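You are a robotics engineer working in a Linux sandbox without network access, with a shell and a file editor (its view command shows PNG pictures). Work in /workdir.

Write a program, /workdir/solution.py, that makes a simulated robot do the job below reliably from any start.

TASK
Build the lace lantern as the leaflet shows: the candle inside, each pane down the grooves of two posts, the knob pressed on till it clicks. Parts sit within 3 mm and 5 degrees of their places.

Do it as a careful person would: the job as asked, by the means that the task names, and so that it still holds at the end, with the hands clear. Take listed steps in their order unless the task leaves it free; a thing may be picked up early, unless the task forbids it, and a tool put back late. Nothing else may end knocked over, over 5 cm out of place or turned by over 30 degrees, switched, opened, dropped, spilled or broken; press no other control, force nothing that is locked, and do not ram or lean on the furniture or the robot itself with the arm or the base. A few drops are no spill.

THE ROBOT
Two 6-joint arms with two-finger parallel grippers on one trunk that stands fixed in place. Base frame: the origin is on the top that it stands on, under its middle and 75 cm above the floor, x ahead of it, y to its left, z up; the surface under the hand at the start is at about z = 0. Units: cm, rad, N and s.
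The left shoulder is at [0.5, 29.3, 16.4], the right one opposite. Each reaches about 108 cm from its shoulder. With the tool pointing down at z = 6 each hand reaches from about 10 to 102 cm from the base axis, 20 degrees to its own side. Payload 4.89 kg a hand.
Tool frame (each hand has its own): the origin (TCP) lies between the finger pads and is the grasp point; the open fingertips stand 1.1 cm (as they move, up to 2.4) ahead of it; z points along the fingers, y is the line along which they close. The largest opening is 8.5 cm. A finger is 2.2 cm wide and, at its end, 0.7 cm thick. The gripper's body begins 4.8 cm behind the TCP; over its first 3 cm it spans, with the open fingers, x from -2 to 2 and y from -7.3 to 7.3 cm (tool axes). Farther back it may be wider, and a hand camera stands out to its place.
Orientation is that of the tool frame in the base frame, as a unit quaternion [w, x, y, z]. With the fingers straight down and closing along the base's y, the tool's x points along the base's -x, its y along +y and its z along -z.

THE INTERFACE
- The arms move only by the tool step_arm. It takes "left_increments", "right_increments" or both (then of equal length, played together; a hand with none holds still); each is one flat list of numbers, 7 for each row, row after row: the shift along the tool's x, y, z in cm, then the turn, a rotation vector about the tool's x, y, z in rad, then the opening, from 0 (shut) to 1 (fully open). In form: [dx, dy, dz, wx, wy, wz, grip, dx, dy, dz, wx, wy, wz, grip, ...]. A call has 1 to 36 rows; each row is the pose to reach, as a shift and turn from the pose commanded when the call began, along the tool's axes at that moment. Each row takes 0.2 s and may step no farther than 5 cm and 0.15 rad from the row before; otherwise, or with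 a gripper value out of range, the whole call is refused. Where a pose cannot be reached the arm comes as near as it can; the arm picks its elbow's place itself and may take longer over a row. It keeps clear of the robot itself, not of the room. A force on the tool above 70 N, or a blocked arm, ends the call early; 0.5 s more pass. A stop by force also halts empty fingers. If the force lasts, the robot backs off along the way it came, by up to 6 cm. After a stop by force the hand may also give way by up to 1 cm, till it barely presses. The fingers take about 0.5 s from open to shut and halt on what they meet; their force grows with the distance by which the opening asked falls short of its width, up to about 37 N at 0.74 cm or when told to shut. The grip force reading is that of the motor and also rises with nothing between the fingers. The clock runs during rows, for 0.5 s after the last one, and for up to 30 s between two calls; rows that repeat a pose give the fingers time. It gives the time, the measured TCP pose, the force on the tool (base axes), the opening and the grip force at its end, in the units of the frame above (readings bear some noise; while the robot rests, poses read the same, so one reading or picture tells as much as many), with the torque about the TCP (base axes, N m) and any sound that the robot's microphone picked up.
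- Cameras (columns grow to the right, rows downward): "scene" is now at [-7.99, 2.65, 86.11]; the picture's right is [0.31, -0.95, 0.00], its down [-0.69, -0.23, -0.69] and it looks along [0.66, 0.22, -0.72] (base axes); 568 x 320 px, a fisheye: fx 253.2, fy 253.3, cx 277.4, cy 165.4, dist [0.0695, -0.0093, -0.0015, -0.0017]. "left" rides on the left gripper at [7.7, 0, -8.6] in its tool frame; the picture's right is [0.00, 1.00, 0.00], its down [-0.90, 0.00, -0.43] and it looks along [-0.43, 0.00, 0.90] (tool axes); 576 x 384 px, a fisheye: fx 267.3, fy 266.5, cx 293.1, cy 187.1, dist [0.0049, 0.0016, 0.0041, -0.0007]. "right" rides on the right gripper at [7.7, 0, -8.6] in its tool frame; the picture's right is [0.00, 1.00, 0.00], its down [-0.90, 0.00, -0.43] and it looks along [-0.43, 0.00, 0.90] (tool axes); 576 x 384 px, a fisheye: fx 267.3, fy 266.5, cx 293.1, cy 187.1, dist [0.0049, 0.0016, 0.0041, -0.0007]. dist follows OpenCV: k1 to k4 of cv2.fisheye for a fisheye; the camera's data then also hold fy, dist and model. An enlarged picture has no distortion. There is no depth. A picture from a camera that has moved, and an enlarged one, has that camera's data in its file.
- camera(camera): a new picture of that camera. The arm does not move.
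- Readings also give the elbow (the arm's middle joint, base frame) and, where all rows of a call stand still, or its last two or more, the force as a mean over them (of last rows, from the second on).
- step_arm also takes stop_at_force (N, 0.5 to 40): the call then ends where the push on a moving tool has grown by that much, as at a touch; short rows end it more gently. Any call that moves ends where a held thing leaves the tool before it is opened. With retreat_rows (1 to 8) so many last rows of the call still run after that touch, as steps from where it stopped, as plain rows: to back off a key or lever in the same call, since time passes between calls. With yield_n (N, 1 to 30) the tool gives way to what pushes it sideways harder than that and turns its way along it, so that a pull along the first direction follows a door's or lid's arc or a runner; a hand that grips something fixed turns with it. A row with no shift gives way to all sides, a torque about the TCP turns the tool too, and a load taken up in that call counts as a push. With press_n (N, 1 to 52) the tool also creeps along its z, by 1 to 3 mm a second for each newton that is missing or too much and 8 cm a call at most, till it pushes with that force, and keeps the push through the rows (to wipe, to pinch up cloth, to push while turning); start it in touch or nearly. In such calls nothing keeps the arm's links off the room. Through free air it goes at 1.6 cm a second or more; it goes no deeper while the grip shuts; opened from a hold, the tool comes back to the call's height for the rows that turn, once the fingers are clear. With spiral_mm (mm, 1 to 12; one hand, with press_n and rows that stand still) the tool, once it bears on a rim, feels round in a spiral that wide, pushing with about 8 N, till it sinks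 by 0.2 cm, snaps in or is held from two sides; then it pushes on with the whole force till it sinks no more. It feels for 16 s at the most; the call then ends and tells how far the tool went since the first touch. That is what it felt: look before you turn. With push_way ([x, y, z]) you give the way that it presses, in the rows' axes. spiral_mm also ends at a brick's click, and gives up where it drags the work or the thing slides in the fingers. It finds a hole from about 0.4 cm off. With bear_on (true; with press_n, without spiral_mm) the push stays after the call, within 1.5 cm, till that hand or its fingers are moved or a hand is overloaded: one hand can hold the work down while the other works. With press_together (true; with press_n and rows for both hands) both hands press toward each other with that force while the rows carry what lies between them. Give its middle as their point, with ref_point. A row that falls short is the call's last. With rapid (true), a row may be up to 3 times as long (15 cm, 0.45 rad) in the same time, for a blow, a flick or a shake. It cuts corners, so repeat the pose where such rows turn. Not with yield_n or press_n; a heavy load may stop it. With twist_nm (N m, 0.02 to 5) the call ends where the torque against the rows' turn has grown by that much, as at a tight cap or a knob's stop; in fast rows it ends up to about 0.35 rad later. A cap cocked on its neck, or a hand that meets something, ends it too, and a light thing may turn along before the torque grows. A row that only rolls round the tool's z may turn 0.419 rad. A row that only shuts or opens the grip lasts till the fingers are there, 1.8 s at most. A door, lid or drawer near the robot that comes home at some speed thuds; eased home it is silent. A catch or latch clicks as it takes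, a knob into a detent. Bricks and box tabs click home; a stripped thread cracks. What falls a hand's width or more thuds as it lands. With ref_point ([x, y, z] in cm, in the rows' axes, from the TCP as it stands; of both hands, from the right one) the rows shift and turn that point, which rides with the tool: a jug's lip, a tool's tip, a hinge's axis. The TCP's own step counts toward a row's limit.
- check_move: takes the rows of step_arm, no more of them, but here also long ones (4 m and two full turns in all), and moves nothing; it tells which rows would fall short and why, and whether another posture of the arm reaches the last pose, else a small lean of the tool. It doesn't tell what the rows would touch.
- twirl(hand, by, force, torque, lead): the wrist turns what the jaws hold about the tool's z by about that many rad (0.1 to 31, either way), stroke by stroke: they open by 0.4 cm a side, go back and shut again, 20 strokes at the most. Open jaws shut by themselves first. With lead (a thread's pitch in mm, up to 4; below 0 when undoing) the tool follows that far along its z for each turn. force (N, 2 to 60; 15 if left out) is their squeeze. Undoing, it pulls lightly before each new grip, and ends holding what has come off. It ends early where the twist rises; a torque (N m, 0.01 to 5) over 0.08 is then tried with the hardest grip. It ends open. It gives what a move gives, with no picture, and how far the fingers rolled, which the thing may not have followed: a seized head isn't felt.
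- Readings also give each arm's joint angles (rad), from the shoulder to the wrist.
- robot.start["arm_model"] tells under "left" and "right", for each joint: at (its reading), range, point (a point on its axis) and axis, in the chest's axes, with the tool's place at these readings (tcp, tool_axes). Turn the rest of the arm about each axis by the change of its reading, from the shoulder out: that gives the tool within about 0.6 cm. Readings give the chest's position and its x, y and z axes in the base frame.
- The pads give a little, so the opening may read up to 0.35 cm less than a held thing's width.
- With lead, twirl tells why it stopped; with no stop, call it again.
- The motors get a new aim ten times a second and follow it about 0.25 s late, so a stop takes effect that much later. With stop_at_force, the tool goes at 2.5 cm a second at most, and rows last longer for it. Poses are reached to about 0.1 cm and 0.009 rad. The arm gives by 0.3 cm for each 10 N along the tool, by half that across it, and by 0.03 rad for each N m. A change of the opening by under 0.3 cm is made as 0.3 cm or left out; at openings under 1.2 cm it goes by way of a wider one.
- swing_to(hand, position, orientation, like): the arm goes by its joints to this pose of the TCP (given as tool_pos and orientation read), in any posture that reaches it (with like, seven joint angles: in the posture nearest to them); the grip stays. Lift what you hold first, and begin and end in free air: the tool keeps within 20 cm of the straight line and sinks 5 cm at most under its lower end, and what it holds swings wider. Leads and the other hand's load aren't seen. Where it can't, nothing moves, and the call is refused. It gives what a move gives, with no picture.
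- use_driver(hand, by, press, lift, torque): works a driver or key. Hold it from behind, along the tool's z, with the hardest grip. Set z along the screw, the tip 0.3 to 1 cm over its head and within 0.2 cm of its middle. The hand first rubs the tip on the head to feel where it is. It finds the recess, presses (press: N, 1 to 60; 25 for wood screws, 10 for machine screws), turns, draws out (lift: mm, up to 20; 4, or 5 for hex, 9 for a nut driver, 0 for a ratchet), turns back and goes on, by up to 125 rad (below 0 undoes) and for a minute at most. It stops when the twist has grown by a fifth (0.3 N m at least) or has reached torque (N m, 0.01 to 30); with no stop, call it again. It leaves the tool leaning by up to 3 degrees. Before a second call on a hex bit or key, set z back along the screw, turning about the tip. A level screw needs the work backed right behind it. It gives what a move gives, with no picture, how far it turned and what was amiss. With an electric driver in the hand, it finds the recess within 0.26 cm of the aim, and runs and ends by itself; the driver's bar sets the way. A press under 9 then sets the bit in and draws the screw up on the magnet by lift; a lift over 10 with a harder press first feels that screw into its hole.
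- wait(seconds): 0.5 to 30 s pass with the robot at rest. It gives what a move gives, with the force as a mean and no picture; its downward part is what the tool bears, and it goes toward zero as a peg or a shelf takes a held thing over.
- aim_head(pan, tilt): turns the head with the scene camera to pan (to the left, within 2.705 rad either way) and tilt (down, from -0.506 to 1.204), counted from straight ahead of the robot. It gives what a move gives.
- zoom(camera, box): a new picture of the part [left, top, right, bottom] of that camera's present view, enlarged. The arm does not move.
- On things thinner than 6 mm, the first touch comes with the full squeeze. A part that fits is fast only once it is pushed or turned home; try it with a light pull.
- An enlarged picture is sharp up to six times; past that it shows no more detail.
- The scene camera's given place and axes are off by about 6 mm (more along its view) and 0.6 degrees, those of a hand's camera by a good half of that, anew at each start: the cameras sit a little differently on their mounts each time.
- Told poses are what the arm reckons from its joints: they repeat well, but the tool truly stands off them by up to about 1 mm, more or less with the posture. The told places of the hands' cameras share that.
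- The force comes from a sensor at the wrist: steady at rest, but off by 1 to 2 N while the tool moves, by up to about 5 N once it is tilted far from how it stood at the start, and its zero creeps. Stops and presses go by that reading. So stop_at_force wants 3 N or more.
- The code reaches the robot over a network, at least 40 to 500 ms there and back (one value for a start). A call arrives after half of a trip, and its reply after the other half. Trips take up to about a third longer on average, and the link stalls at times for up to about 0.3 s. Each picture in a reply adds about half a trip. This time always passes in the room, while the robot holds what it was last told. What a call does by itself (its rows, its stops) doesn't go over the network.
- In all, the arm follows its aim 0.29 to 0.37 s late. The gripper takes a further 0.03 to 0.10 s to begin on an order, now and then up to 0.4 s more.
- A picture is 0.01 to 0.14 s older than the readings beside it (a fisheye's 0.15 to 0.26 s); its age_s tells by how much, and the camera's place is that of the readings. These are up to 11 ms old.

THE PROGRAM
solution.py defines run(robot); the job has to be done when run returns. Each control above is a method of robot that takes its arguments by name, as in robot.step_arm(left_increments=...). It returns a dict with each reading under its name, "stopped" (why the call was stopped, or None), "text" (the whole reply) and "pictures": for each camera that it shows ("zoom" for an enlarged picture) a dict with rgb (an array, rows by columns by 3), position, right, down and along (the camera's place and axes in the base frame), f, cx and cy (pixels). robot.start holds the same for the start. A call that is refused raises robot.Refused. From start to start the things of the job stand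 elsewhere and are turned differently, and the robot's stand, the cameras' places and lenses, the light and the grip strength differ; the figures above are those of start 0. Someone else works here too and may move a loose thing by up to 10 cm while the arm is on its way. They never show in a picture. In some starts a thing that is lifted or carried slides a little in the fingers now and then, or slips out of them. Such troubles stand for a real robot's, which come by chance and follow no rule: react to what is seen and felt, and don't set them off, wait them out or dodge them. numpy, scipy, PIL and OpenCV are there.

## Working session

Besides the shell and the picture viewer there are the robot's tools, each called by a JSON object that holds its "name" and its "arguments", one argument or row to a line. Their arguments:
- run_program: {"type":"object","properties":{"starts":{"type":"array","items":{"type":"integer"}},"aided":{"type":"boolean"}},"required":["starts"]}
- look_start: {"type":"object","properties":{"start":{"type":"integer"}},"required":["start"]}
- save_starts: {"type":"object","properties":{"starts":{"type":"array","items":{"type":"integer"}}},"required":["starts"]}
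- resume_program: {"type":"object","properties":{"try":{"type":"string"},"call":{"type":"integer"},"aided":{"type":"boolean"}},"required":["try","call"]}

Start 0 reads:
clock: 0.0
left_tool_pos: [55.84, 5.93, 33.62]
left_orientation: [0.0, -0.001, 1.0, 0.0]
left_contact_force: [0.0, 0.0, 0.0]
left_moment: [0.0, 0.0, 0.0]
left_width: 8.52
left_gripper_force: 0.1
left_joint angles: [0.407, 0.258, 0.0, 1.304, 1.562, 1.571, 0.408]
left_elbow: [15.69, 37.12, 57.49]
right_tool_pos: [49.63, -46.49, 26.92]
right_orientation: [0.0, 0.0, 1.0, 0.0]
right_contact_force: [0.0, 0.0, 0.0]
right_moment: [0.0, 0.0, 0.0]
right_width: 8.52
right_gripper_force: 0.0
right_joint angles: [-0.414, -0.161, 0.0, 1.916, 1.756, 1.571, -0.414]
right_elbow: [0.09, -38.58, 58.39]
chest position: [0.0, 0.02, 16.4]
chest axes: [[1.0, 0.0004, 0.0], [-0.0004, 1.0, 0.0], [0.0, 0.0, 1.0]]
head pan, tilt: [0.319, 0.806]
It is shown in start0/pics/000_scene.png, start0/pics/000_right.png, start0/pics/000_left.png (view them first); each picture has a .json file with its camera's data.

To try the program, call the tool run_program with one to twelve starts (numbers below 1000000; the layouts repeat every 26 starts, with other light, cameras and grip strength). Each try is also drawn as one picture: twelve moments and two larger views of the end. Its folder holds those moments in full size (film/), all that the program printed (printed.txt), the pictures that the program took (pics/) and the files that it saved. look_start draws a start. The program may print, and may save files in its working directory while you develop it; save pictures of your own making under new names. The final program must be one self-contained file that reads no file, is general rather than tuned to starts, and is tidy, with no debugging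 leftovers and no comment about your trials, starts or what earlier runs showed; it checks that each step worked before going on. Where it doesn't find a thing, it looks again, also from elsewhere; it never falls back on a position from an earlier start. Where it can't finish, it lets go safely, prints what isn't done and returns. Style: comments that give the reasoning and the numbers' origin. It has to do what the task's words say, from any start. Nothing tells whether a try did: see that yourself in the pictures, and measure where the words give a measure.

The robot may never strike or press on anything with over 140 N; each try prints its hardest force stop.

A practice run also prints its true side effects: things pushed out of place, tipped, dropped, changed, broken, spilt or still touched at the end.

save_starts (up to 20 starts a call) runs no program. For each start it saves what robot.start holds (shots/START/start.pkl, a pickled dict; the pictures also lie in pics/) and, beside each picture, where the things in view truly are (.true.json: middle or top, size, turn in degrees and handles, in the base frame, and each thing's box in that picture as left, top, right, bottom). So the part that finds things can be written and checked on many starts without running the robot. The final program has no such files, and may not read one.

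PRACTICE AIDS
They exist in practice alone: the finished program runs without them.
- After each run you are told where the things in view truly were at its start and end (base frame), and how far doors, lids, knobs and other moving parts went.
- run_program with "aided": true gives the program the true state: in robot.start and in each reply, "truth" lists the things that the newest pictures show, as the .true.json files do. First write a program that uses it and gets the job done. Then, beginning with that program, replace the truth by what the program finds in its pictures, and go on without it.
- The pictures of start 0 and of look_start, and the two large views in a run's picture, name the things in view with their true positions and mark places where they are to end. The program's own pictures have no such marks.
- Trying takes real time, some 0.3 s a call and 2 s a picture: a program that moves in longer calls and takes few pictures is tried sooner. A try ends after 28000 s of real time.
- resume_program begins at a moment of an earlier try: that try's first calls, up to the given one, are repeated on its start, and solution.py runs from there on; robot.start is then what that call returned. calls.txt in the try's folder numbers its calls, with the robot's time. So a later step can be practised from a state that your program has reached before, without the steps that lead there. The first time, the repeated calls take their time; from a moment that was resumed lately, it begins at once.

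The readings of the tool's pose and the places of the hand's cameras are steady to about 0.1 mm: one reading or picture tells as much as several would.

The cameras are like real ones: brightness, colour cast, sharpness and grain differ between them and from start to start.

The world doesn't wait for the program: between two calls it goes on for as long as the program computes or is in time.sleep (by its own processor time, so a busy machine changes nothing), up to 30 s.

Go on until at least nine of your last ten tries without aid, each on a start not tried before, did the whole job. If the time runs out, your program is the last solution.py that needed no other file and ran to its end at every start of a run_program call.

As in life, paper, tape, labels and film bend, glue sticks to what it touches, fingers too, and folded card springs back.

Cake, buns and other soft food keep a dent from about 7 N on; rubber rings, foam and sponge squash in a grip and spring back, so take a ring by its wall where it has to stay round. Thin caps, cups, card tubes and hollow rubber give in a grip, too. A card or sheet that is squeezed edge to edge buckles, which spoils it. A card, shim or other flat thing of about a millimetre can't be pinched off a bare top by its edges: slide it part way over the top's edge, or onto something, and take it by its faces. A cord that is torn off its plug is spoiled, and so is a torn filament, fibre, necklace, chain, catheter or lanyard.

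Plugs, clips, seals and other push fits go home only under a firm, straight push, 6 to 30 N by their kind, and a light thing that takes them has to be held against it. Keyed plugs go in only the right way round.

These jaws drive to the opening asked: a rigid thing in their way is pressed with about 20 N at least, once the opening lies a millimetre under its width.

```bash
cd /workdir; ls -laR . | head -60; cat start0/pics/*.json; nproc; free -g; python3 -c "import cv2, scipy, numpy; print(cv2.__version__, scipy.__version__, numpy.__version__)"
```

```text
.:
total 16
drwxr-xr-x  4 agent agent 4096 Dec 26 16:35 .
drwxr-xr-x 22 root  root  4096 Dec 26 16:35 ..
drwxr-xr-x  2 agent agent 4096 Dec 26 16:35 pics
drwxr-xr-x  3 agent agent 4096 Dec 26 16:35 start0

./pics:
total 8
drwxr-xr-x 2 agent agent 4096 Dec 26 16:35 .
drwxr-xr-x 4 agent agent 4096 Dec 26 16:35 ..

./start0:
total 12
drwxr-xr-x 3 agent agent 4096 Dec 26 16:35 .
drwxr-xr-x 4 agent agent 4096 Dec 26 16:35 ..
drwxr-xr-x 2 agent agent 4096 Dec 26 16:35 pics

./start0/pics:
total 848
drwxr-xr-x 2 agent agent   4096 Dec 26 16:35 .
drwxr-xr-x 3 agent agent   4096 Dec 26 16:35 ..
-rw-r--r-- 1 agent agent    267 Jan  1  1970 000_left.json
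-rw-r--r-- 1 agent agent 300649 Jan  1  1970 000_left.png
-rw-r--r-- 1 agent agent    266 Jan  1  1970 000_right.json
-rw-r--r-- 1 agent agent 279294 Jan  1  1970 000_right.png
-rw-r--r-- 1 agent agent    270 Jan  1  1970 000_scene.json
-rw-r--r-- 1 agent agent 260091 Jan  1  1970 000_scene.png
{"position": [48.04, 5.92, 42.28], "right": [-0.0007, 1.0, 0.0004], "down": [0.9023, 0.0005, 0.4311], "along": [0.4311, 0.0007, -0.9023], "f": 267.3, "cx": 293.1, "cy": 187.1, "fy": 266.5, "dist": [0.0049, 0.0016, 0.0041, -0.0007], "model": "fisheye", "age_s": 0.188}{"position": [41.97, -46.45, 35.57], "right": [0.0, 1.0, 0.0013], "down": [0.9024, -0.0007, 0.4309], "along": [0.4309, 0.0011, -0.9024], "f": 267.3, "cx": 293.1, "cy": 187.1, "fy": 266.5, "dist": [0.0049, 0.0016, 0.0041, -0.0007], "model": "fisheye", "age_s": 0.201}{"position": [-7.99, 2.65, 86.11], "right": [0.3147, -0.9492, 0.0], "down": [-0.685, -0.2271, -0.6922], "along": [0.657, 0.2178, -0.7217], "f": 253.2, "cx": 277.4, "cy": 165.4, "fy": 253.3, "dist": [0.0695, -0.0093, -0.0015, -0.0017], "model": "fisheye", "age_s": 0.178}2
               total        used        free      shared  buff/cache   available
Mem:               3           0           3           0           0           3
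Swap:              0           0           0
4.12.0 1.16.1 2.3.5
```

View /workdir/start0/pics/000_scene.png

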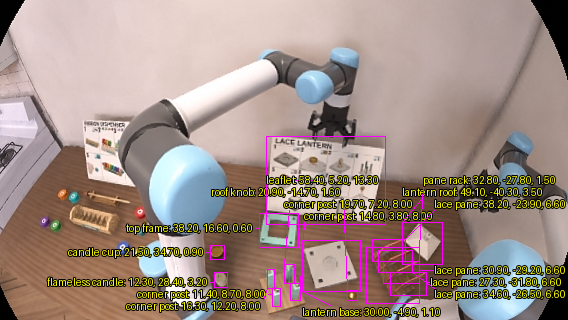

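View /workdir/start0/pics/000_left.png

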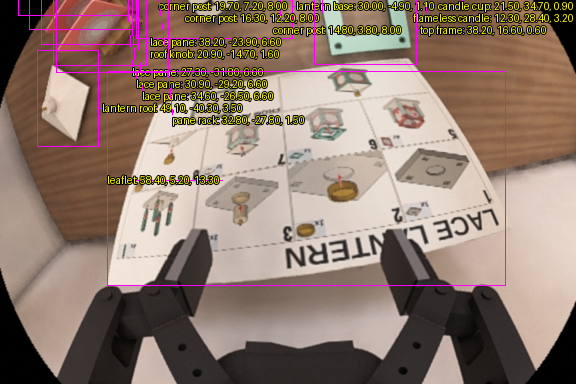

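View /workdir/start0/pics/000_right.png

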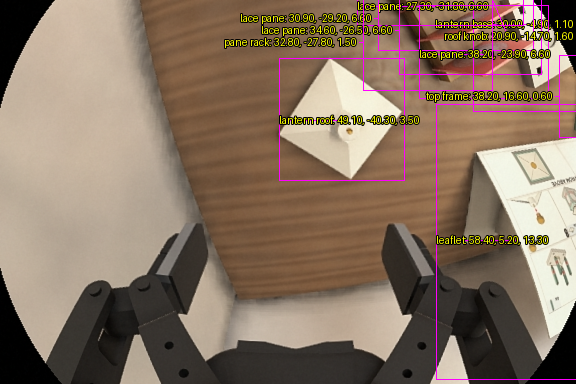

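{"name": "save_starts", "arguments": {
  "starts": [0,1,2,3,4,5,6,7,8,9,10,11,12,13,14,15,16,17,18,19]
}}

```text
shots/0: start.pkl, pics/000_scene.true.json, pics/000_right.true.json, pics/000_left.true.json
shots/1: start.pkl, pics/000_scene.true.json, pics/000_right.true.json, pics/000_left.true.json
shots/2: start.pkl, pics/000_scene.true.json, pics/000_right.true.json, pics/000_left.true.json
shots/3: start.pkl, pics/000_scene.true.json, pics/000_right.true.json, pics/000_left.true.json
shots/4: start.pkl, pics/000_scene.true.json, pics/000_right.true.json, pics/000_left.true.json
shots/5: start.pkl, pics/000_scene.true.json, pics/000_right.true.json, pics/000_left.true.json
shots/6: start.pkl, pics/000_scene.true.json, pics/000_right.true.json, pics/000_left.true.json
shots/7: start.pkl, pics/000_scene.true.json, pics/000_right.true.json, pics/000_left.true.json
shots/8: start.pkl, pics/000_scene.true.json, pics/000_right.true.json, pics/000_left.true.json
shots/9: start.pkl, pics/000_scene.true.json, pics/000_right.true.json, pics/000_left.true.json
shots/10: start.pkl, pics/000_scene.true.json, pics/000_right.true.json, pics/000_left.true.json
shots/11: start.pkl, pics/000_scene.true.json, pics/000_right.true.json, pics/000_left.true.json
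shots/12: start.pkl, pics/000_scene.true.json, pics/000_right.true.json, pics/000_left.true.json
shots/13: start.pkl, pics/000_scene.true.json, pics/000_right.true.json, pics/000_left.true.json
shots/14: start.pkl, pics/000_scene.true.json, pics/000_right.true.json, pics/000_left.true.json
shots/15: start.pkl, pics/000_scene.true.json, pics/000_right.true.json, pics/000_left.true.json
shots/16: start.pkl, pics/000_scene.true.json, pics/000_right.true.json, pics/000_left.true.json
shots/17: start.pkl, pics/000_scene.true.json, pics/000_right.true.json, pics/000_left.true.json
shots/18: start.pkl, pics/000_scene.true.json, pics/000_right.true.json, pics/000_left.true.json
shots/19: start.pkl, pics/000_scene.true.json, pics/000_right.true.json, pics/000_left.true.json
```

{"name": "look_start", "arguments": {
  "start": 1
}}

```text
clock: 0.0
left_tool_pos: [56.08, 1.11, 30.89]
left_orientation: [0.0, -0.001, 1.0, 0.0]
left_contact_force: [0.0, 0.0, 0.0]
left_moment: [0.0, 0.0, 0.0]
left_width: 8.51
left_gripper_force: 0.1
left_joint angles: [0.476, 0.339, 0.0, 1.269, 1.606, 1.571, 0.476]
left_elbow: [18.18, 34.92, 56.48]
right_tool_pos: [61.39, -41.84, 26.88]
right_orientation: [0.0, 0.0, 1.0, 0.0]
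right_contact_force: [0.0, 0.0, 0.0]
right_moment: [0.0, 0.0, 0.0]
right_width: 8.51
right_gripper_force: 0.1
right_joint angles: [-0.243, 0.124, 0.0, 1.639, 1.763, 1.571, -0.241]
right_elbow: [11.32, -42.59, 58.59]
chest position: [0.01, -0.0, 16.39]
chest axes: [[1.0, 0.0004, 0.0], [-0.0004, 1.0, 0.0], [0.0, 0.0, 1.0]]
head pan, tilt: [-0.026, 0.871]
pictures: runs/002_start1/pics/000_scene.png, runs/002_start1/pics/000_right.png, runs/002_start1/pics/000_left.png
```

{"name": "save_starts", "arguments": {
  "starts": [20,21,22,23,24,25,26,27,28,29]
}}

```text
shots/20: start.pkl, pics/000_scene.true.json, pics/000_right.true.json, pics/000_left.true.json
shots/21: start.pkl, pics/000_scene.true.json, pics/000_right.true.json, pics/000_left.true.json
shots/22: start.pkl, pics/000_scene.true.json, pics/000_right.true.json, pics/000_left.true.json
shots/23: start.pkl, pics/000_scene.true.json, pics/000_right.true.json, pics/000_left.true.json
shots/24: start.pkl, pics/000_scene.true.json, pics/000_right.true.json, pics/000_left.true.json
shots/25: start.pkl, pics/000_scene.true.json, pics/000_right.true.json, pics/000_left.true.json
shots/26: start.pkl, pics/000_scene.true.json, pics/000_right.true.json, pics/000_left.true.json
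shots/27: start.pkl, pics/000_scene.true.json, pics/000_right.true.json, pics/000_left.true.json
shots/28: start.pkl, pics/000_scene.true.json, pics/000_right.true.json, pics/000_left.true.json
shots/29: start.pkl, pics/000_scene.true.json, pics/000_right.true.json, pics/000_left.true.json
```

```bash
cd /workdir; cat shots/0/pics/000_scene.true.json; echo; ls shots/0 shots/0/pics; python3 -c "
import pickle
s=pickle.load(open('shots/0/start.pkl','rb'))
for k,v in s.items():
    if k=='pictures':
        for c,p in v.items(): print(c,{a:(b.shape if a=='rgb' else b) for a,b in p.items()})
    else: print(k,repr(v))
"
```

```text
{"time_s": 0.0, "things": [{"name": "lantern base", "centre": [30.0, -4.9, 1.1], "size": [15.0, 15.0, 2.2], "yaw": -59.0, "tilt": 0, "foot_top_z": [0.0, 2.2], "box": [302, 240, 360, 291]}, {"name": "candle cup", "centre": [21.5, 34.7, 0.9], "size": [4.8, 4.8, 1.7], "yaw": -117.0, "tilt": 0, "foot_top_z": [0.0, 1.7], "box": [210, 245, 224, 259]}, {"name": "flameless candle", "centre": [12.3, 28.4, 3.2], "size": [3.8, 3.8, 6.4], "yaw": 175.0, "tilt": 0, "foot_top_z": [0.0, 6.4], "box": [214, 272, 227, 287]}, {"name": "corner post", "centre": [11.4, 8.7, 8.0], "size": [1.8, 1.8, 14.7], "yaw": -55.0, "tilt": 0, "foot_top_z": [0.7, 15.3], "box": [272, 288, 280, 306]}, {"name": "lace pane", "centre": [27.3, -31.8, 6.6], "size": [9.5, 0.3, 11.9], "yaw": -54.0, "tilt": 0, "foot_top_z": [0.6, 12.5], "box": [390, 272, 426, 295]}, {"name": "corner post", "centre": [16.3, 12.2, 8.0], "size": [1.8, 1.8, 14.7], "yaw": 35.0, "tilt": 0, "foot_top_z": [0.7, 15.3], "box": [267, 269, 274, 288]}, {"name": "lace pane", "centre": [30.9, -29.2, 6.6], "size": [9.5, 0.3, 11.9], "yaw": -54.0, "tilt": 0, "foot_top_z": [0.6, 12.5], "box": [383, 261, 419, 283]}, {"name": "corner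 post", "centre": [14.8, 3.8, 8.0], "size": [1.8, 1.8, 14.7], "yaw": -55.0, "tilt": 0, "foot_top_z": [0.7, 15.3], "box": [290, 283, 300, 300]}, {"name": "lace pane", "centre": [34.6, -26.5, 6.6], "size": [9.5, 0.3, 11.9], "yaw": -54.0, "tilt": 0, "foot_top_z": [0.6, 12.5], "box": [378, 250, 412, 272]}, {"name": "corner post", "centre": [19.7, 7.2, 8.0], "size": [1.8, 1.8, 14.7], "yaw": -145.0, "tilt": 0, "foot_top_z": [0.7, 15.3], "box": [284, 264, 294, 283]}, {"name": "lace pane", "centre": [38.2, -23.9, 6.6], "size": [9.5, 0.3, 11.9], "yaw": -54.0, "tilt": 0, "foot_top_z": [0.6, 12.5], "box": [372, 239, 405, 261]}, {"name": "top frame", "centre": [38.2, 16.6, 0.6], "size": [13.0, 13.0, 1.2], "yaw": -79.0, "tilt": 0, "foot_top_z": [0.0, 1.2], "box": [259, 213, 298, 247]}, {"name": "lantern roof", "centre": [49.1, -40.3, 3.5], "size": [12.0, 12.0, 7.0], "yaw": -32.0, "tilt": 0, "foot_top_z": [0.0, 7.0], "box": [402, 222, 442, 264]}, {"name": "roof knob", "centre": [20.9, -14.7, 1.6], "size": [2.8, 2.8, 3.1], "yaw": -156.0, "tilt": 0, "foot_top_z": [0.0, 3.1], "box": [347, 290, 357, 300]}, {"name": "leaflet", "centre": [58.4, 5.2, 13.3], "size": [42.0, 19.3, 26.5], "yaw": -80.0, "tilt": 0, "foot_top_z": [0.0, 26.5], "box": [266, 136, 385, 224]}, {"name": "pane rack", "centre": [32.8, -27.8, 1.5], "size": [8.0, 18.0, 3.0], "yaw": -54.0, "tilt": 0, "foot_top_z": [0.0, 3.0], "box": [366, 247, 419, 303]}]}
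shots/0:
pics
start.pkl

shots/0/pics:
000_left.json
000_left.png
000_left.true.json
000_right.json
000_right.png
000_right.true.json
000_scene.json
000_scene.png
000_scene.true.json
stopped None
text 'clock: 0.0\nleft_tool_pos: [55.84, 5.93, 33.62]\nleft_orientation: [0.0, -0.001, 1.0, 0.0]\nleft_contact_force: [0.0, 0.0, 0.0]\nleft_moment: [0.0, 0.0, 0.0]\nleft_width: 8.52\nleft_gripper_force: 0.1\nleft_joint angles: [0.407, 0.258, 0.0, 1.304, 1.562, 1.571, 0.408]\nleft_elbow: [15.69, 37.12, 57.49]\nright_tool_pos: [49.63, -46.49, 26.92]\nright_orientation: [0.0, 0.0, 1.0, 0.0]\nright_contact_force: [0.0, 0.0, 0.0]\nright_moment: [0.0, 0.0, 0.0]\nright_width: 8.52\nright_gripper_force: 0.0\nright_joint angles: [-0.414, -0.161, 0.0, 1.916, 1.756, 1.571, -0.414]\nright_elbow: [0.09, -38.58, 58.39]\nchest position: [0.0, 0.02, 16.4]\nchest axes: [[1.0, 0.0004, 0.0], [-0.0004, 1.0, 0.0], [0.0, 0.0, 1.0]]\nhead pan, tilt: [0.319, 0.806]'
clock 0.0
left_tool_pos [55.84, 5.93, 33.62]
left_orientation [0.0, -0.001, 1.0, 0.0]
left_contact_force [0.0, 0.0, 0.0]
left_moment [0.0, 0.0, 0.0]
left_width 8.52
left_gripper_force 0.1
left_joint angles [0.407, 0.258, 0.0, 1.304, 1.562, 1.571, 0.408]
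left_elbow [15.69, 37.12, 57.49]
right_tool_pos [49.63, -46.49, 26.92]
right_orientation [0.0, 0.0, 1.0, 0.0]
right_contact_force [0.0, 0.0, 0.0]
right_moment [0.0, 0.0, 0.0]
right_width 8.52
right_gripper_force 0.0
right_joint angles [-0.414, -0.161, 0.0, 1.916, 1.756, 1.571, -0.414]
right_elbow [0.09, -38.58, 58.39]
chest position [0.0, 0.02, 16.4]
chest axes [[1.0, 0.0004, 0.0], [-0.0004, 1.0, 0.0], [0.0, 0.0, 1.0]]
head pan, tilt [0.319, 0.806]
scene {'position': array([-7.99,  2.65, 86.11]), 'right': array([ 0.3147, -0.9492,  0.    ]), 'down': array([-0.685 , -0.2271, -0.6922]), 'along': array([ 0.657 ,  0.2178, -0.7217]), 'f': 253.2, 'cx': 277.4, 'cy': 165.4, 'fy': 253.3, 'dist': array([ 0.0695, -0.0093, -0.0015, -0.0017]), 'model': 'fisheye', 'age_s': 0.178, 'rgb': (320, 568, 3)}
right {'position': array([ 41.97, -46.45,  35.57]), 'right': array([0.    , 1.    , 0.0013]), 'down': array([ 9.024e-01, -7.000e-04,  4.309e-01]), 'along': array([ 0.4309,  0.0011, -0.9024]), 'f': 267.3, 'cx': 293.1, 'cy': 187.1, 'fy': 266.5, 'dist': array([ 0.0049,  0.0016,  0.0041, -0.0007]), 'model': 'fisheye', 'age_s': 0.201, 'rgb': (384, 576, 3)}
left {'position': array([48.04,  5.92, 42.28]), 'right': array([-7.e-04,  1.e+00,  4.e-04]), 'down': array([9.023e-01, 5.000e-04, 4.311e-01]), 'along': array([ 4.311e-01,  7.000e-04, -9.023e-01]), 'f': 267.3, 'cx': 293.1, 'cy': 187.1, 'fy': 266.5, 'dist': array([ 0.0049,  0.0016,  0.0041, -0.0007]), 'model': 'fisheye', 'age_s': 0.188, 'rgb': (384, 576, 3)}
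arm_model {'left': {'at': [0.40719, 0.25813, 0.0, 1.30428, 1.56259, 1.5701, 0.40841], 'range': [[-2.96706, 2.96706], [-1.65806, 1.95477], [0.0, 0.0], [0.03491, 2.86234], [-1.15192, 4.76475], [-2.96706, 2.96706], [-3.05433, 3.05433]], 'point': [[6.0, 42.0, 0.0], [0.53, 29.33, 0.0], [0.53, 29.33, 0.0], [15.69, 37.06, 41.09], [51.68, 21.53, 41.42], [46.65, 9.87, 41.42], [55.83, 5.9, 31.42]], 'axis': [[0.0, 0.0, -1.0], [0.3961, 0.9182, 0.0], [0.0, 0.0, 0.0], [0.3961, 0.9182, 0.0], [-0.3961, -0.9182, 0.0], [0.9182, -0.3961, 0.0001], [0.0002, 0.0008, 1.0]], 'slides': [False, False, False, False, False, False, False], 'tcp': [55.83, 5.89, 17.22], 'tool_axes': [[-1.0, -0.0012, 0.0002], [-0.0012, 1.0, -0.0008], [-0.0002, -0.0008, -1.0]]}, 'right': {'at': [-0.41347, -0.1597, 0.0, 1.91637, 1.7565, 1.5708, -0.41399], 'range': [[-2.96706, 2.96706], [-1.65806, 1.95477], [0.0, 0.0], [0.03491, 2.86234], [-1.15192, 4.76475], [-2.96706, 2.96706], [-3.05433, 3.05433]], 'point': [[6.0, -42.0, 0.0], [11.55, -29.36, 0.0], [11.55, -29.36, 0.0], [0.09, -38.64, 41.96], [35.37, -54.12, 34.72], [40.47, -42.5, 34.72], [49.63, -46.51, 24.72]], 'axis': [[0.0, 0.0, 1.0], [0.4019, 0.9157, 0.0], [0.0, 0.0, 0.0], [0.4019, 0.9157, 0.0], [-0.4019, -0.9157, 0.0], [-0.9157, 0.4019, 0.0002], [-0.0002, 0.0001, -1.0]], 'slides': [False, False, False, False, False, False, False], 'tcp': [49.63, -46.51, 10.51], 'tool_axes': [[-1.0, -0.0005, 0.0002], [-0.0005, 1.0, 0.0001], [-0.0002, 0.0001, -1.0]]}}
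```

View /workdir/runs/002_start1/pics/000_scene.png

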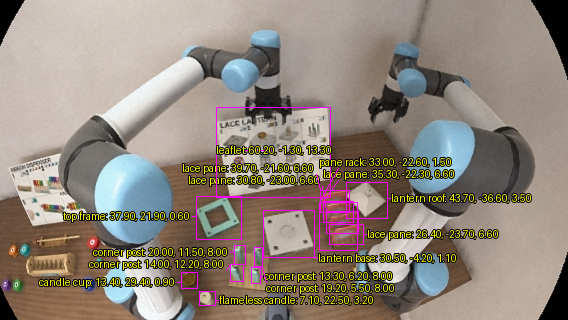

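```bash
cd /workdir; python3 -c "
import json,pickle
for s in range(30):
    t={}
    for c in ['scene','left','right']:
        for th in json.load(open(f'shots/{s}/pics/000_{c}.true.json'))['things']:
            t[(th['name'],tuple(th['centre']))]=th
    st=pickle.load(open(f'shots/{s}/start.pkl','rb'))
    print('==',s,st['left_tool_pos'],st['right_tool_pos'],st['head pan, tilt'],st['pictures']['scene']['position'],st['chest position'])
    print('   '+' | '.join(f\"{k[0].split()[-1]} {k[1][0]:.0f},{k[1][1]:.0f} {v['yaw']:.0f}\" for k,v in sorted(t.items())))
    if s<6: print({k[0]:v['size'] for k,v in t.items()})
"
python3 -c "
from PIL import Image
for k in range(3):
    M=Image.new('RGB',(568*3,320*3))
    for i in range(9):
        M.paste(Image.open(f'/workdir/shots/{k*9+i}/pics/000_scene.png'),(568*(i%3),320*(i//3)))
    M.save(f'/workdir/pics/m{k}.png')
"
```

```text
== 0 [55.84, 5.93, 33.62] [49.63, -46.49, 26.92] [0.319, 0.806] [-7.99  2.65 86.11] [0.0, 0.02, 16.4]
   cup 22,35 -117 | post 11,9 -55 | post 15,4 -55 | post 16,12 35 | post 20,7 -145 | candle 12,28 175 | pane 27,-32 -54 | pane 31,-29 -54 | pane 35,-26 -54 | pane 38,-24 -54 | base 30,-5 -59 | roof 49,-40 -32 | leaflet 58,5 -80 | rack 33,-28 -54 | knob 21,-15 -156 | frame 38,17 -79
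{'lantern base': [15.0, 15.0, 2.2], 'candle cup': [4.8, 4.8, 1.7], 'flameless candle': [3.8, 3.8, 6.4], 'corner post': [1.8, 1.8, 14.7], 'lace pane': [9.5, 0.3, 11.9], 'top frame': [13.0, 13.0, 1.2], 'lantern roof': [12.0, 12.0, 7.0], 'roof knob': [2.8, 2.8, 3.1], 'leaflet': [42.0, 19.3, 26.5], 'pane rack': [8.0, 18.0, 3.0]}
== 1 [56.08, 1.11, 30.89] [61.39, -41.84, 26.88] [-0.026, 0.871] [-7.92 -0.21 85.57] [0.01, -0.0, 16.39]
   cup 13,29 -164 | post 13,6 -97 | post 14,12 -97 | post 19,6 173 | post 20,12 -7 | candle 7,22 37 | pane 26,-24 -81 | pane 31,-23 -81 | pane 35,-22 -81 | pane 40,-22 -81 | base 30,-4 -79 | roof 44,-37 -149 | leaflet 60,-1 -80 | rack 33,-23 -81 | knob 15,-27 -10 | frame 38,22 -63
{'lantern base': [15.0, 15.0, 2.2], 'candle cup': [4.8, 4.8, 1.7], 'flameless candle': [3.8, 3.8, 6.4], 'corner post': [1.8, 1.8, 14.7], 'lace pane': [9.5, 0.3, 11.9], 'top frame': [13.0, 13.0, 1.2], 'lantern roof': [12.0, 12.0, 7.0], 'roof knob': [2.8, 2.8, 3.1], 'leaflet': [42.0, 19.3, 26.5], 'pane rack': [8.0, 18.0, 3.0]}
== 2 [47.49, -1.07, 27.03] [38.87, -58.48, 26.01] [-0.04, 0.962] [-8.47 -0.3  84.87] [-0.01, 0.02, 16.41]
   cup 24,27 2 | post 15,6 -107 | post 17,12 -107 | post 21,4 163 | post 22,10 -17 | candle 13,27 18 | pane 26,-30 -79 | pane 31,-29 -79 | pane 35,-28 -79 | pane 40,-28 -79 | base 30,-11 -79 | roof 32,-54 -127 | leaflet 62,-14 -75 | rack 33,-29 -79 | knob 8,-17 -172 | frame 39,11 -77
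{'lantern base': [15.0, 15.0, 2.2], 'candle cup': [4.8, 4.8, 1.7], 'flameless candle': [3.8, 3.8, 6.4], 'corner post': [1.8, 1.8, 14.7], 'lace pane': [9.5, 0.3, 11.9], 'top frame': [13.0, 13.0, 1.2], 'lantern roof': [12.0, 12.0, 7.0], 'roof knob': [2.8, 2.8, 3.1], 'leaflet': [42.0, 19.3, 26.5], 'pane rack': [8.0, 18.0, 3.0]}
== 3 [55.13, -10.29, 24.83] [25.84, -39.91, 29.55] [-0.164, 1.201] [-10.28  -0.95  83.27] [0.01, -0.0, 16.41]
   cup 1,24 -62 | post 13,15 -77 | post 15,9 -77 | post 19,16 13 | post 21,10 -167 | candle 22,-4 -98 | pane 23,-30 -70 | pane 27,-28 -70 | pane 31,-27 -70 | pane 35,-25 -70 | base 8,-16 48 | roof 36,-47 88 | leaflet 54,3 -78 | rack 29,-28 -70 | knob 39,-19 -121 | frame 31,17 -85
{'lantern base': [15.0, 15.0, 2.2], 'candle cup': [4.8, 4.8, 1.7], 'flameless candle': [3.8, 3.8, 6.4], 'corner post': [1.8, 1.8, 14.7], 'lace pane': [9.5, 0.3, 11.9], 'top frame': [13.0, 13.0, 1.2], 'lantern roof': [12.0, 12.0, 7.0], 'roof knob': [2.8, 2.8, 3.1], 'leaflet': [42.0, 19.3, 26.5], 'pane rack': [8.0, 18.0, 3.0]}
== 4 [60.64, 12.58, 29.26] [56.02, -39.59, 30.81] [0.07, 1.115] [-9.55  0.44 83.79] [-0.0, 0.0, 16.39]
   cup 13,30 -93 | post 10,11 -73 | post 12,6 -73 | post 16,13 17 | post 17,7 -163 | candle 29,16 -16 | pane 24,-19 -110 | pane 29,-21 -110 | pane 33,-22 -110 | pane 37,-24 -110 | base 32,-2 -59 | roof 54,-39 -158 | leaflet 58,-7 -65 | rack 31,-21 -110 | knob 24,-32 -117 | frame 43,24 -36
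{'lantern base': [15.0, 15.0, 2.2], 'candle cup': [4.8, 4.8, 1.7], 'flameless candle': [3.8, 3.8, 6.4], 'corner post': [1.8, 1.8, 14.7], 'lace pane': [9.5, 0.3, 11.9], 'top frame': [13.0, 13.0, 1.2], 'lantern roof': [12.0, 12.0, 7.0], 'roof knob': [2.8, 2.8, 3.1], 'leaflet': [42.0, 19.3, 26.5], 'pane rack': [8.0, 18.0, 3.0]}
== 5 [38.68, -3.23, 33.92] [44.23, -50.92, 26.99] [-0.283, 1.121] [-9.83 -1.81 83.76] [0.0, -0.02, 16.39]
   cup 12,20 119 | post 22,6 -76 | post 24,-0 -76 | post 28,7 14 | post 30,1 -166 | candle 14,-7 17 | pane 33,-40 -66 | pane 37,-38 -66 | pane 41,-36 -66 | pane 45,-34 -66 | base 34,-15 -79 | roof 55,-50 58 | leaflet 62,-10 -77 | rack 39,-37 -66 | knob 38,-52 -124 | frame 42,6 -79
{'lantern base': [15.0, 15.0, 2.2], 'candle cup': [4.8, 4.8, 1.7], 'flameless candle': [3.8, 3.8, 6.4], 'corner post': [1.8, 1.8, 14.7], 'lace pane': [9.5, 0.3, 11.9], 'top frame': [13.0, 13.0, 1.2], 'lantern roof': [12.0, 12.0, 7.0], 'roof knob': [2.8, 2.8, 3.1], 'pane rack': [8.0, 18.0, 3.0], 'leaflet': [42.0, 19.3, 26.5]}
== 6 [38.69, -3.6, 34.2] [48.42, -50.06, 31.4] [-0.185, 1.201] [-10.3   -1.07  83.27] [0.0, 0.01, 16.39]
   cup 9,4 158 | post 23,4 -67 | post 26,-1 -67 | post 29,7 23 | post 31,1 -157 | candle 46,27 77 | pane 32,-34 -46 | pane 35,-31 -46 | pane 38,-28 -46 | pane 41,-25 -46 | base 17,-19 -3 | roof 30,-59 -42 | leaflet 62,-9 -87 | board 27,3 -67 | knob 34,-46 24 | frame 40,10 -75
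== 7 [54.98, 11.26, 32.29] [48.47, -44.94, 25.38] [-0.408, 0.965] [-9.1  -2.99 84.85] [-0.0, 0.01, 16.39]
   cup 17,30 104 | post 19,16 -59 | post 22,11 -59 | post 24,19 31 | post 27,14 -149 | candle 13,-10 18 | pane 28,-25 -76 | pane 32,-24 -76 | pane 36,-23 -76 | pane 41,-22 -76 | base 30,-4 -79 | roof 39,-44 -144 | leaflet 60,1 -74 | rack 34,-24 -76 | knob 9,-22 -167 | frame 36,30 -110
== 8 [38.32, -6.31, 31.93] [51.35, -60.03, 29.94] [-0.447, 1.201] [-10.77  -2.51  83.27] [0.01, -0.01, 16.4]
   cup 26,21 163 | post 25,4 -77 | post 26,-2 -77 | post 31,5 13 | post 32,-1 -167 | candle 12,10 70 | pane 29,-32 -89 | pane 34,-31 -89 | pane 38,-31 -89 | pane 43,-31 -89 | base 20,-19 117 | roof 42,-52 -82 | leaflet 63,-14 -84 | board 29,1 -77 | knob 28,-42 -76 | frame 42,6 -79
== 9 [56.0, -3.66, 31.37] [27.49, -38.7, 30.4] [-0.49, 1.054] [-9.91 -3.25 84.2 ] [-0.01, 0.0, 16.41]
   cup 26,34 -158 | post 15,9 -81 | post 16,3 -81 | post 21,10 9 | post 22,4 -171 | candle 8,28 -157 | pane 24,-38 -57 | pane 28,-35 -57 | pane 32,-33 -57 | pane 35,-30 -57 | base 30,-11 -79 | roof 44,-42 70 | leaflet 54,-9 -88 | rack 30,-34 -57 | knob 20,-48 -13 | frame 39,22 31
== 10 [55.99, 3.75, 24.03] [57.17, -43.71, 29.71] [-0.435, 1.075] [-9.87 -2.86 84.06] [-0.0, -0.0, 16.39]
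   cup 19,29 -175 | post 12,13 -46 | post 16,9 -46 | post 16,18 44 | post 21,13 -136 | candle 42,34 111 | pane 17,-24 -60 | pane 21,-22 -60 | pane 25,-20 -60 | pane 29,-18 -60 | base 30,-4 -79 | roof 37,-42 120 | leaflet 59,5 -84 | knob 44,-22 140 | frame 38,17 -79
== 11 [55.34, 9.26, 27.64] [27.7, -27.3, 26.66] [-0.478, 1.201] [-10.85  -2.68  83.28] [0.0, 0.01, 16.41]
   cup 18,35 -159 | post 15,11 -90 | post 15,17 -90 | post 21,11 180 | post 21,17 0 | candle 43,30 -10 | pane 15,-25 -102 | pane 19,-26 -102 | pane 24,-27 -102 | pane 28,-28 -102 | base 27,-8 -79 | roof 39,-34 -138 | leaflet 57,-2 -77 | rack 21,-26 -102 | knob 26,-39 76 | frame 35,13 -79
== 12 [38.42, -5.45, 34.09] [49.11, -50.47, 30.36] [-0.38, 1.138] [-10.16  -2.35  83.64] [0.01, 0.0, 16.4]
   cup 30,30 -146 | post 17,10 -68 | post 20,5 -68 | post 23,13 22 | post 25,7 -158 | candle 7,24 -151 | pane 31,-29 -42 | pane 34,-25 -42 | pane 37,-22 -42 | pane 40,-19 -42 | base 14,-11 41 | roof 41,-44 -80 | leaflet 60,-5 -78 | rack 35,-24 -42 | knob 50,-32 -95 | frame 38,2 -77
== 13 [53.54, 16.82, 25.47] [53.83, -39.37, 27.33] [-0.337, 1.201] [-10.52  -1.93  83.27] [-0.0, 0.01, 16.4]
   cup 18,33 -80 | post 13,13 -98 | post 14,19 -98 | post 19,12 172 | post 20,18 -8 | candle 49,43 179 | pane 30,-25 -48 | pane 33,-22 -48 | pane 36,-19 -48 | pane 40,-16 -48 | base 30,3 -79 | roof 23,-38 -178 | leaflet 58,5 -81 | rack 35,-20 -48 | knob 35,-32 -103 | frame 38,24 -79
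== 14 [56.05, 1.62, 24.7] [44.5, -53.74, 25.48] [-0.016, 0.99] [-8.65 -0.12 84.66] [-0.01, -0.01, 16.39]
   cup 34,31 179 | post 15,8 -83 | post 16,2 -83 | post 21,9 7 | post 22,3 -173 | candle 9,16 80 | pane 33,-27 -95 | pane 37,-27 -95 | pane 42,-27 -95 | pane 46,-28 -95 | base 30,-11 -79 | roof 45,-47 -134 | leaflet 60,-2 -73 | rack 40,-27 -95 | knob 26,-35 -151 | frame 38,10 -79
== 15 [55.78, 6.2, 33.24] [46.56, -50.75, 34.19] [-0.014, 0.906] [-8.12 -0.12 85.29] [0.01, -0.01, 16.38]
   cup 14,3 -80 | post 18,17 -63 | post 20,11 -63 | post 23,19 27 | post 26,14 -153 | candle 38,38 -74 | pane 31,-27 -84 | pane 35,-26 -84 | pane 40,-26 -84 | pane 44,-25 -84 | base 16,-14 -41 | roof 60,-40 -47 | leaflet 60,-1 -81 | rack 37,-26 -84 | knob 17,-38 9 | frame 38,17 -79
== 16 [53.79, 15.81, 26.58] [67.72, -41.22, 28.8] [0.178, 1.201] [-10.29   1.02  83.27] [0.01, -0.01, 16.41]
   cup 24,37 127 | post 19,19 -88 | post 19,13 -88 | post 25,19 2 | post 25,13 -178 | candle 9,6 -159 | pane 29,-27 -44 | pane 32,-24 -44 | pane 35,-21 -44 | pane 38,-18 -44 | base 30,-4 -79 | roof 46,-34 -128 | leaflet 58,6 -88 | board 22,16 -88 | knob 16,-12 140 | frame 38,17 -79
== 17 [56.11, -0.09, 33.84] [43.85, -49.65, 29.67] [-0.201, 1.044] [-9.15 -1.39 84.27] [-0.0, 0.01, 16.41]
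   cup 33,32 149 | post 15,6 -106 | post 17,12 -106 | post 21,4 164 | post 23,10 -16 | candle 26,18 35 | pane 35,-32 -75 | pane 39,-31 -75 | pane 44,-30 -75 | pane 48,-28 -75 | base 30,-11 -79 | roof 45,-52 132 | leaflet 60,-1 -73 | rack 41,-30 -75 | knob 23,-39 22 | frame 38,10 -79
== 18 [54.49, 13.28, 34.41] [53.99, -49.82, 30.64] [0.302, 1.201] [-10.46   1.72  83.28] [-0.0, 0.01, 16.42]
   cup 16,28 19 | post 19,16 -66 | post 21,11 -66 | post 24,19 24 | post 27,13 -156 | candle 3,16 -152 | pane 32,-22 -62 | pane 36,-20 -62 | pane 40,-18 -62 | pane 44,-16 -62 | base 18,-10 25 | roof 54,-33 126 | leaflet 61,2 -77 | knob 22,-38 128 | frame 38,17 -79
== 19 [56.05, 1.81, 25.49] [35.51, -31.46, 30.62] [-0.351, 1.052] [-9.5  -2.38 84.21] [0.0, 0.0, 16.41]
   cup -0,25 115 | post 11,10 -48 | post 15,5 -48 | post 15,14 42 | post 19,9 -138 | candle 12,30 118 | pane 20,-31 -49 | pane 24,-28 -49 | pane 27,-25 -49 | pane 30,-22 -49 | base 23,-5 -50 | roof 44,-31 24 | leaflet 54,2 -79 | rack 25,-26 -49 | knob 7,-5 47 | frame 29,25 122
== 20 [38.82, -1.04, 34.99] [49.04, -55.02, 27.54] [-0.283, 1.171] [-10.21  -1.69  83.44] [0.01, 0.01, 16.39]
   cup 22,25 -28 | post 12,8 -65 | post 14,2 -65 | post 17,10 25 | post 20,5 -155 | candle 8,22 60 | pane 27,-23 -68 | pane 31,-21 -68 | pane 35,-19 -68 | pane 40,-18 -68 | base 30,-4 -79 | roof 42,-42 85 | leaflet 60,0 -80 | rack 33,-20 -68 | knob 48,-27 137 | frame 38,17 -79
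== 21 [53.58, 16.63, 30.94] [54.33, -42.33, 28.83] [-0.382, 1.201] [-10.61  -2.17  83.27] [0.01, -0.01, 16.41]
   cup 24,32 -124 | post 17,13 -93 | post 17,19 -93 | post 23,12 177 | post 23,18 -3 | candle 8,8 36 | pane 26,-24 -58 | pane 30,-22 -58 | pane 34,-19 -58 | pane 37,-17 -58 | base 15,-7 -42 | roof 48,-25 -51 | leaflet 61,2 -79 | rack 32,-21 -58 | knob 31,-4 104 | frame 37,10 -62
== 22 [47.36, -2.93, 24.27] [34.67, -53.34, 34.74] [-0.021, 0.988] [-8.63 -0.16 84.68] [-0.01, -0.0, 16.39]
   cup 11,13 -13 | post 24,5 -68 | post 26,-1 -68 | post 30,7 22 | post 32,2 -158 | candle 20,18 -91 | pane 32,-32 -76 | pane 37,-31 -76 | pane 41,-30 -76 | pane 46,-29 -76 | base 21,-22 40 | roof 55,-44 -49 | leaflet 64,-10 -75 | board 28,3 -68 | knob 46,-52 23 | frame 44,17 -52
== 23 [63.89, 10.42, 24.08] [57.59, -37.6, 33.21] [0.372, 1.098] [-9.86  2.39 83.91] [-0.01, -0.01, 16.39]
   cup 7,21 175 | post 18,16 -79 | post 20,10 -79 | post 24,17 11 | post 26,11 -169 | pane 29,-25 -64 | pane 33,-23 -64 | pane 37,-21 -64 | pane 41,-19 -64 | base 30,-4 -65 | roof 53,-40 114 | leaflet 58,1 -76 | rack 35,-22 -64 | knob 23,-30 158 | frame 34,26 128
== 24 [61.79, 4.07, 28.9] [52.57, -42.77, 28.65] [0.105, 1.201] [-10.23   0.61  83.27] [-0.02, 0.01, 16.4]
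   cup 3,15 -26 | post 14,12 -64 | post 17,7 -64 | post 20,15 26 | post 22,9 -154 | candle 8,-16 89 | pane 19,-28 -98 | pane 24,-28 -98 | pane 28,-29 -98 | pane 33,-29 -98 | base 27,-8 -73 | roof 49,-38 48 | leaflet 55,-1 -82 | rack 26,-28 -98 | knob 26,-48 92 | frame 35,13 -79
== 25 [55.08, 10.81, 27.92] [65.35, -28.2, 27.17] [0.105, 1.201] [-10.23   0.61  83.27] [-0.01, -0.0, 16.4]
   cup -8,20 -53 | post 11,14 -90 | post 11,20 -90 | post 17,14 180 | post 17,20 0 | candle 16,37 -68 | pane 8,-12 -108 | pane 12,-14 -108 | pane 14,-19 -108 | pane 19,-19 -108 | base 23,-4 -79 | roof 33,-38 100 | leaflet 54,0 -80 | knob 42,-24 64 | frame 31,17 -79
== 26 [55.96, 3.62, 30.41] [40.65, -38.69, 35.0] [0.365, 1.201] [-10.58   2.07  83.27] [0.01, -0.01, 16.4]
   cup 22,35 -117 | post 11,9 -55 | post 15,4 -55 | post 16,12 35 | post 20,7 -145 | candle 12,28 175 | pane 27,-32 -54 | pane 31,-29 -54 | pane 35,-26 -54 | pane 38,-24 -54 | base 30,-5 -59 | roof 49,-40 -32 | leaflet 58,5 -80 | rack 33,-28 -54 | knob 21,-15 -156 | frame 38,17 -79
== 27 [55.93, 4.33, 28.86] [56.77, -40.39, 32.69] [-0.251, 1.201] [-10.37  -1.44  83.27] [0.01, 0.01, 16.41]
   cup 13,29 -164 | post 13,6 -97 | post 14,12 -97 | post 19,6 173 | post 20,11 -7 | candle 7,22 37 | pane 26,-24 -81 | pane 31,-23 -81 | pane 35,-22 -81 | pane 40,-22 -81 | base 30,-4 -79 | roof 44,-37 -149 | leaflet 60,-1 -80 | rack 33,-23 -81 | knob 15,-27 -10 | frame 38,22 -63
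== 28 [46.98, -6.83, 26.6] [39.45, -44.38, 33.34] [0.161, 1.168] [-10.01   0.97  83.47] [-0.01, -0.0, 16.41]
   cup 24,27 2 | post 15,6 -107 | post 17,12 -107 | post 21,4 163 | post 22,10 -17 | candle 13,27 18 | pane 26,-30 -79 | pane 31,-29 -79 | pane 35,-28 -79 | pane 40,-28 -79 | base 30,-11 -79 | roof 32,-54 -127 | leaflet 62,-14 -75 | rack 33,-29 -79 | knob 8,-17 -172 | frame 39,11 -77
== 29 [47.43, -1.18, 24.29] [34.73, -44.07, 27.62] [-0.087, 1.147] [-9.8  -0.55 83.58] [0.0, -0.0, 16.4]
   cup 1,24 -62 | post 13,15 -77 | post 15,9 -77 | post 19,16 13 | post 21,10 -167 | candle 22,-4 -98 | pane 23,-30 -70 | pane 27,-28 -70 | pane 31,-27 -70 | pane 35,-25 -70 | base 8,-16 48 | roof 36,-47 88 | leaflet 54,3 -78 | rack 29,-28 -70 | knob 39,-19 -121 | frame 31,17 -85
```

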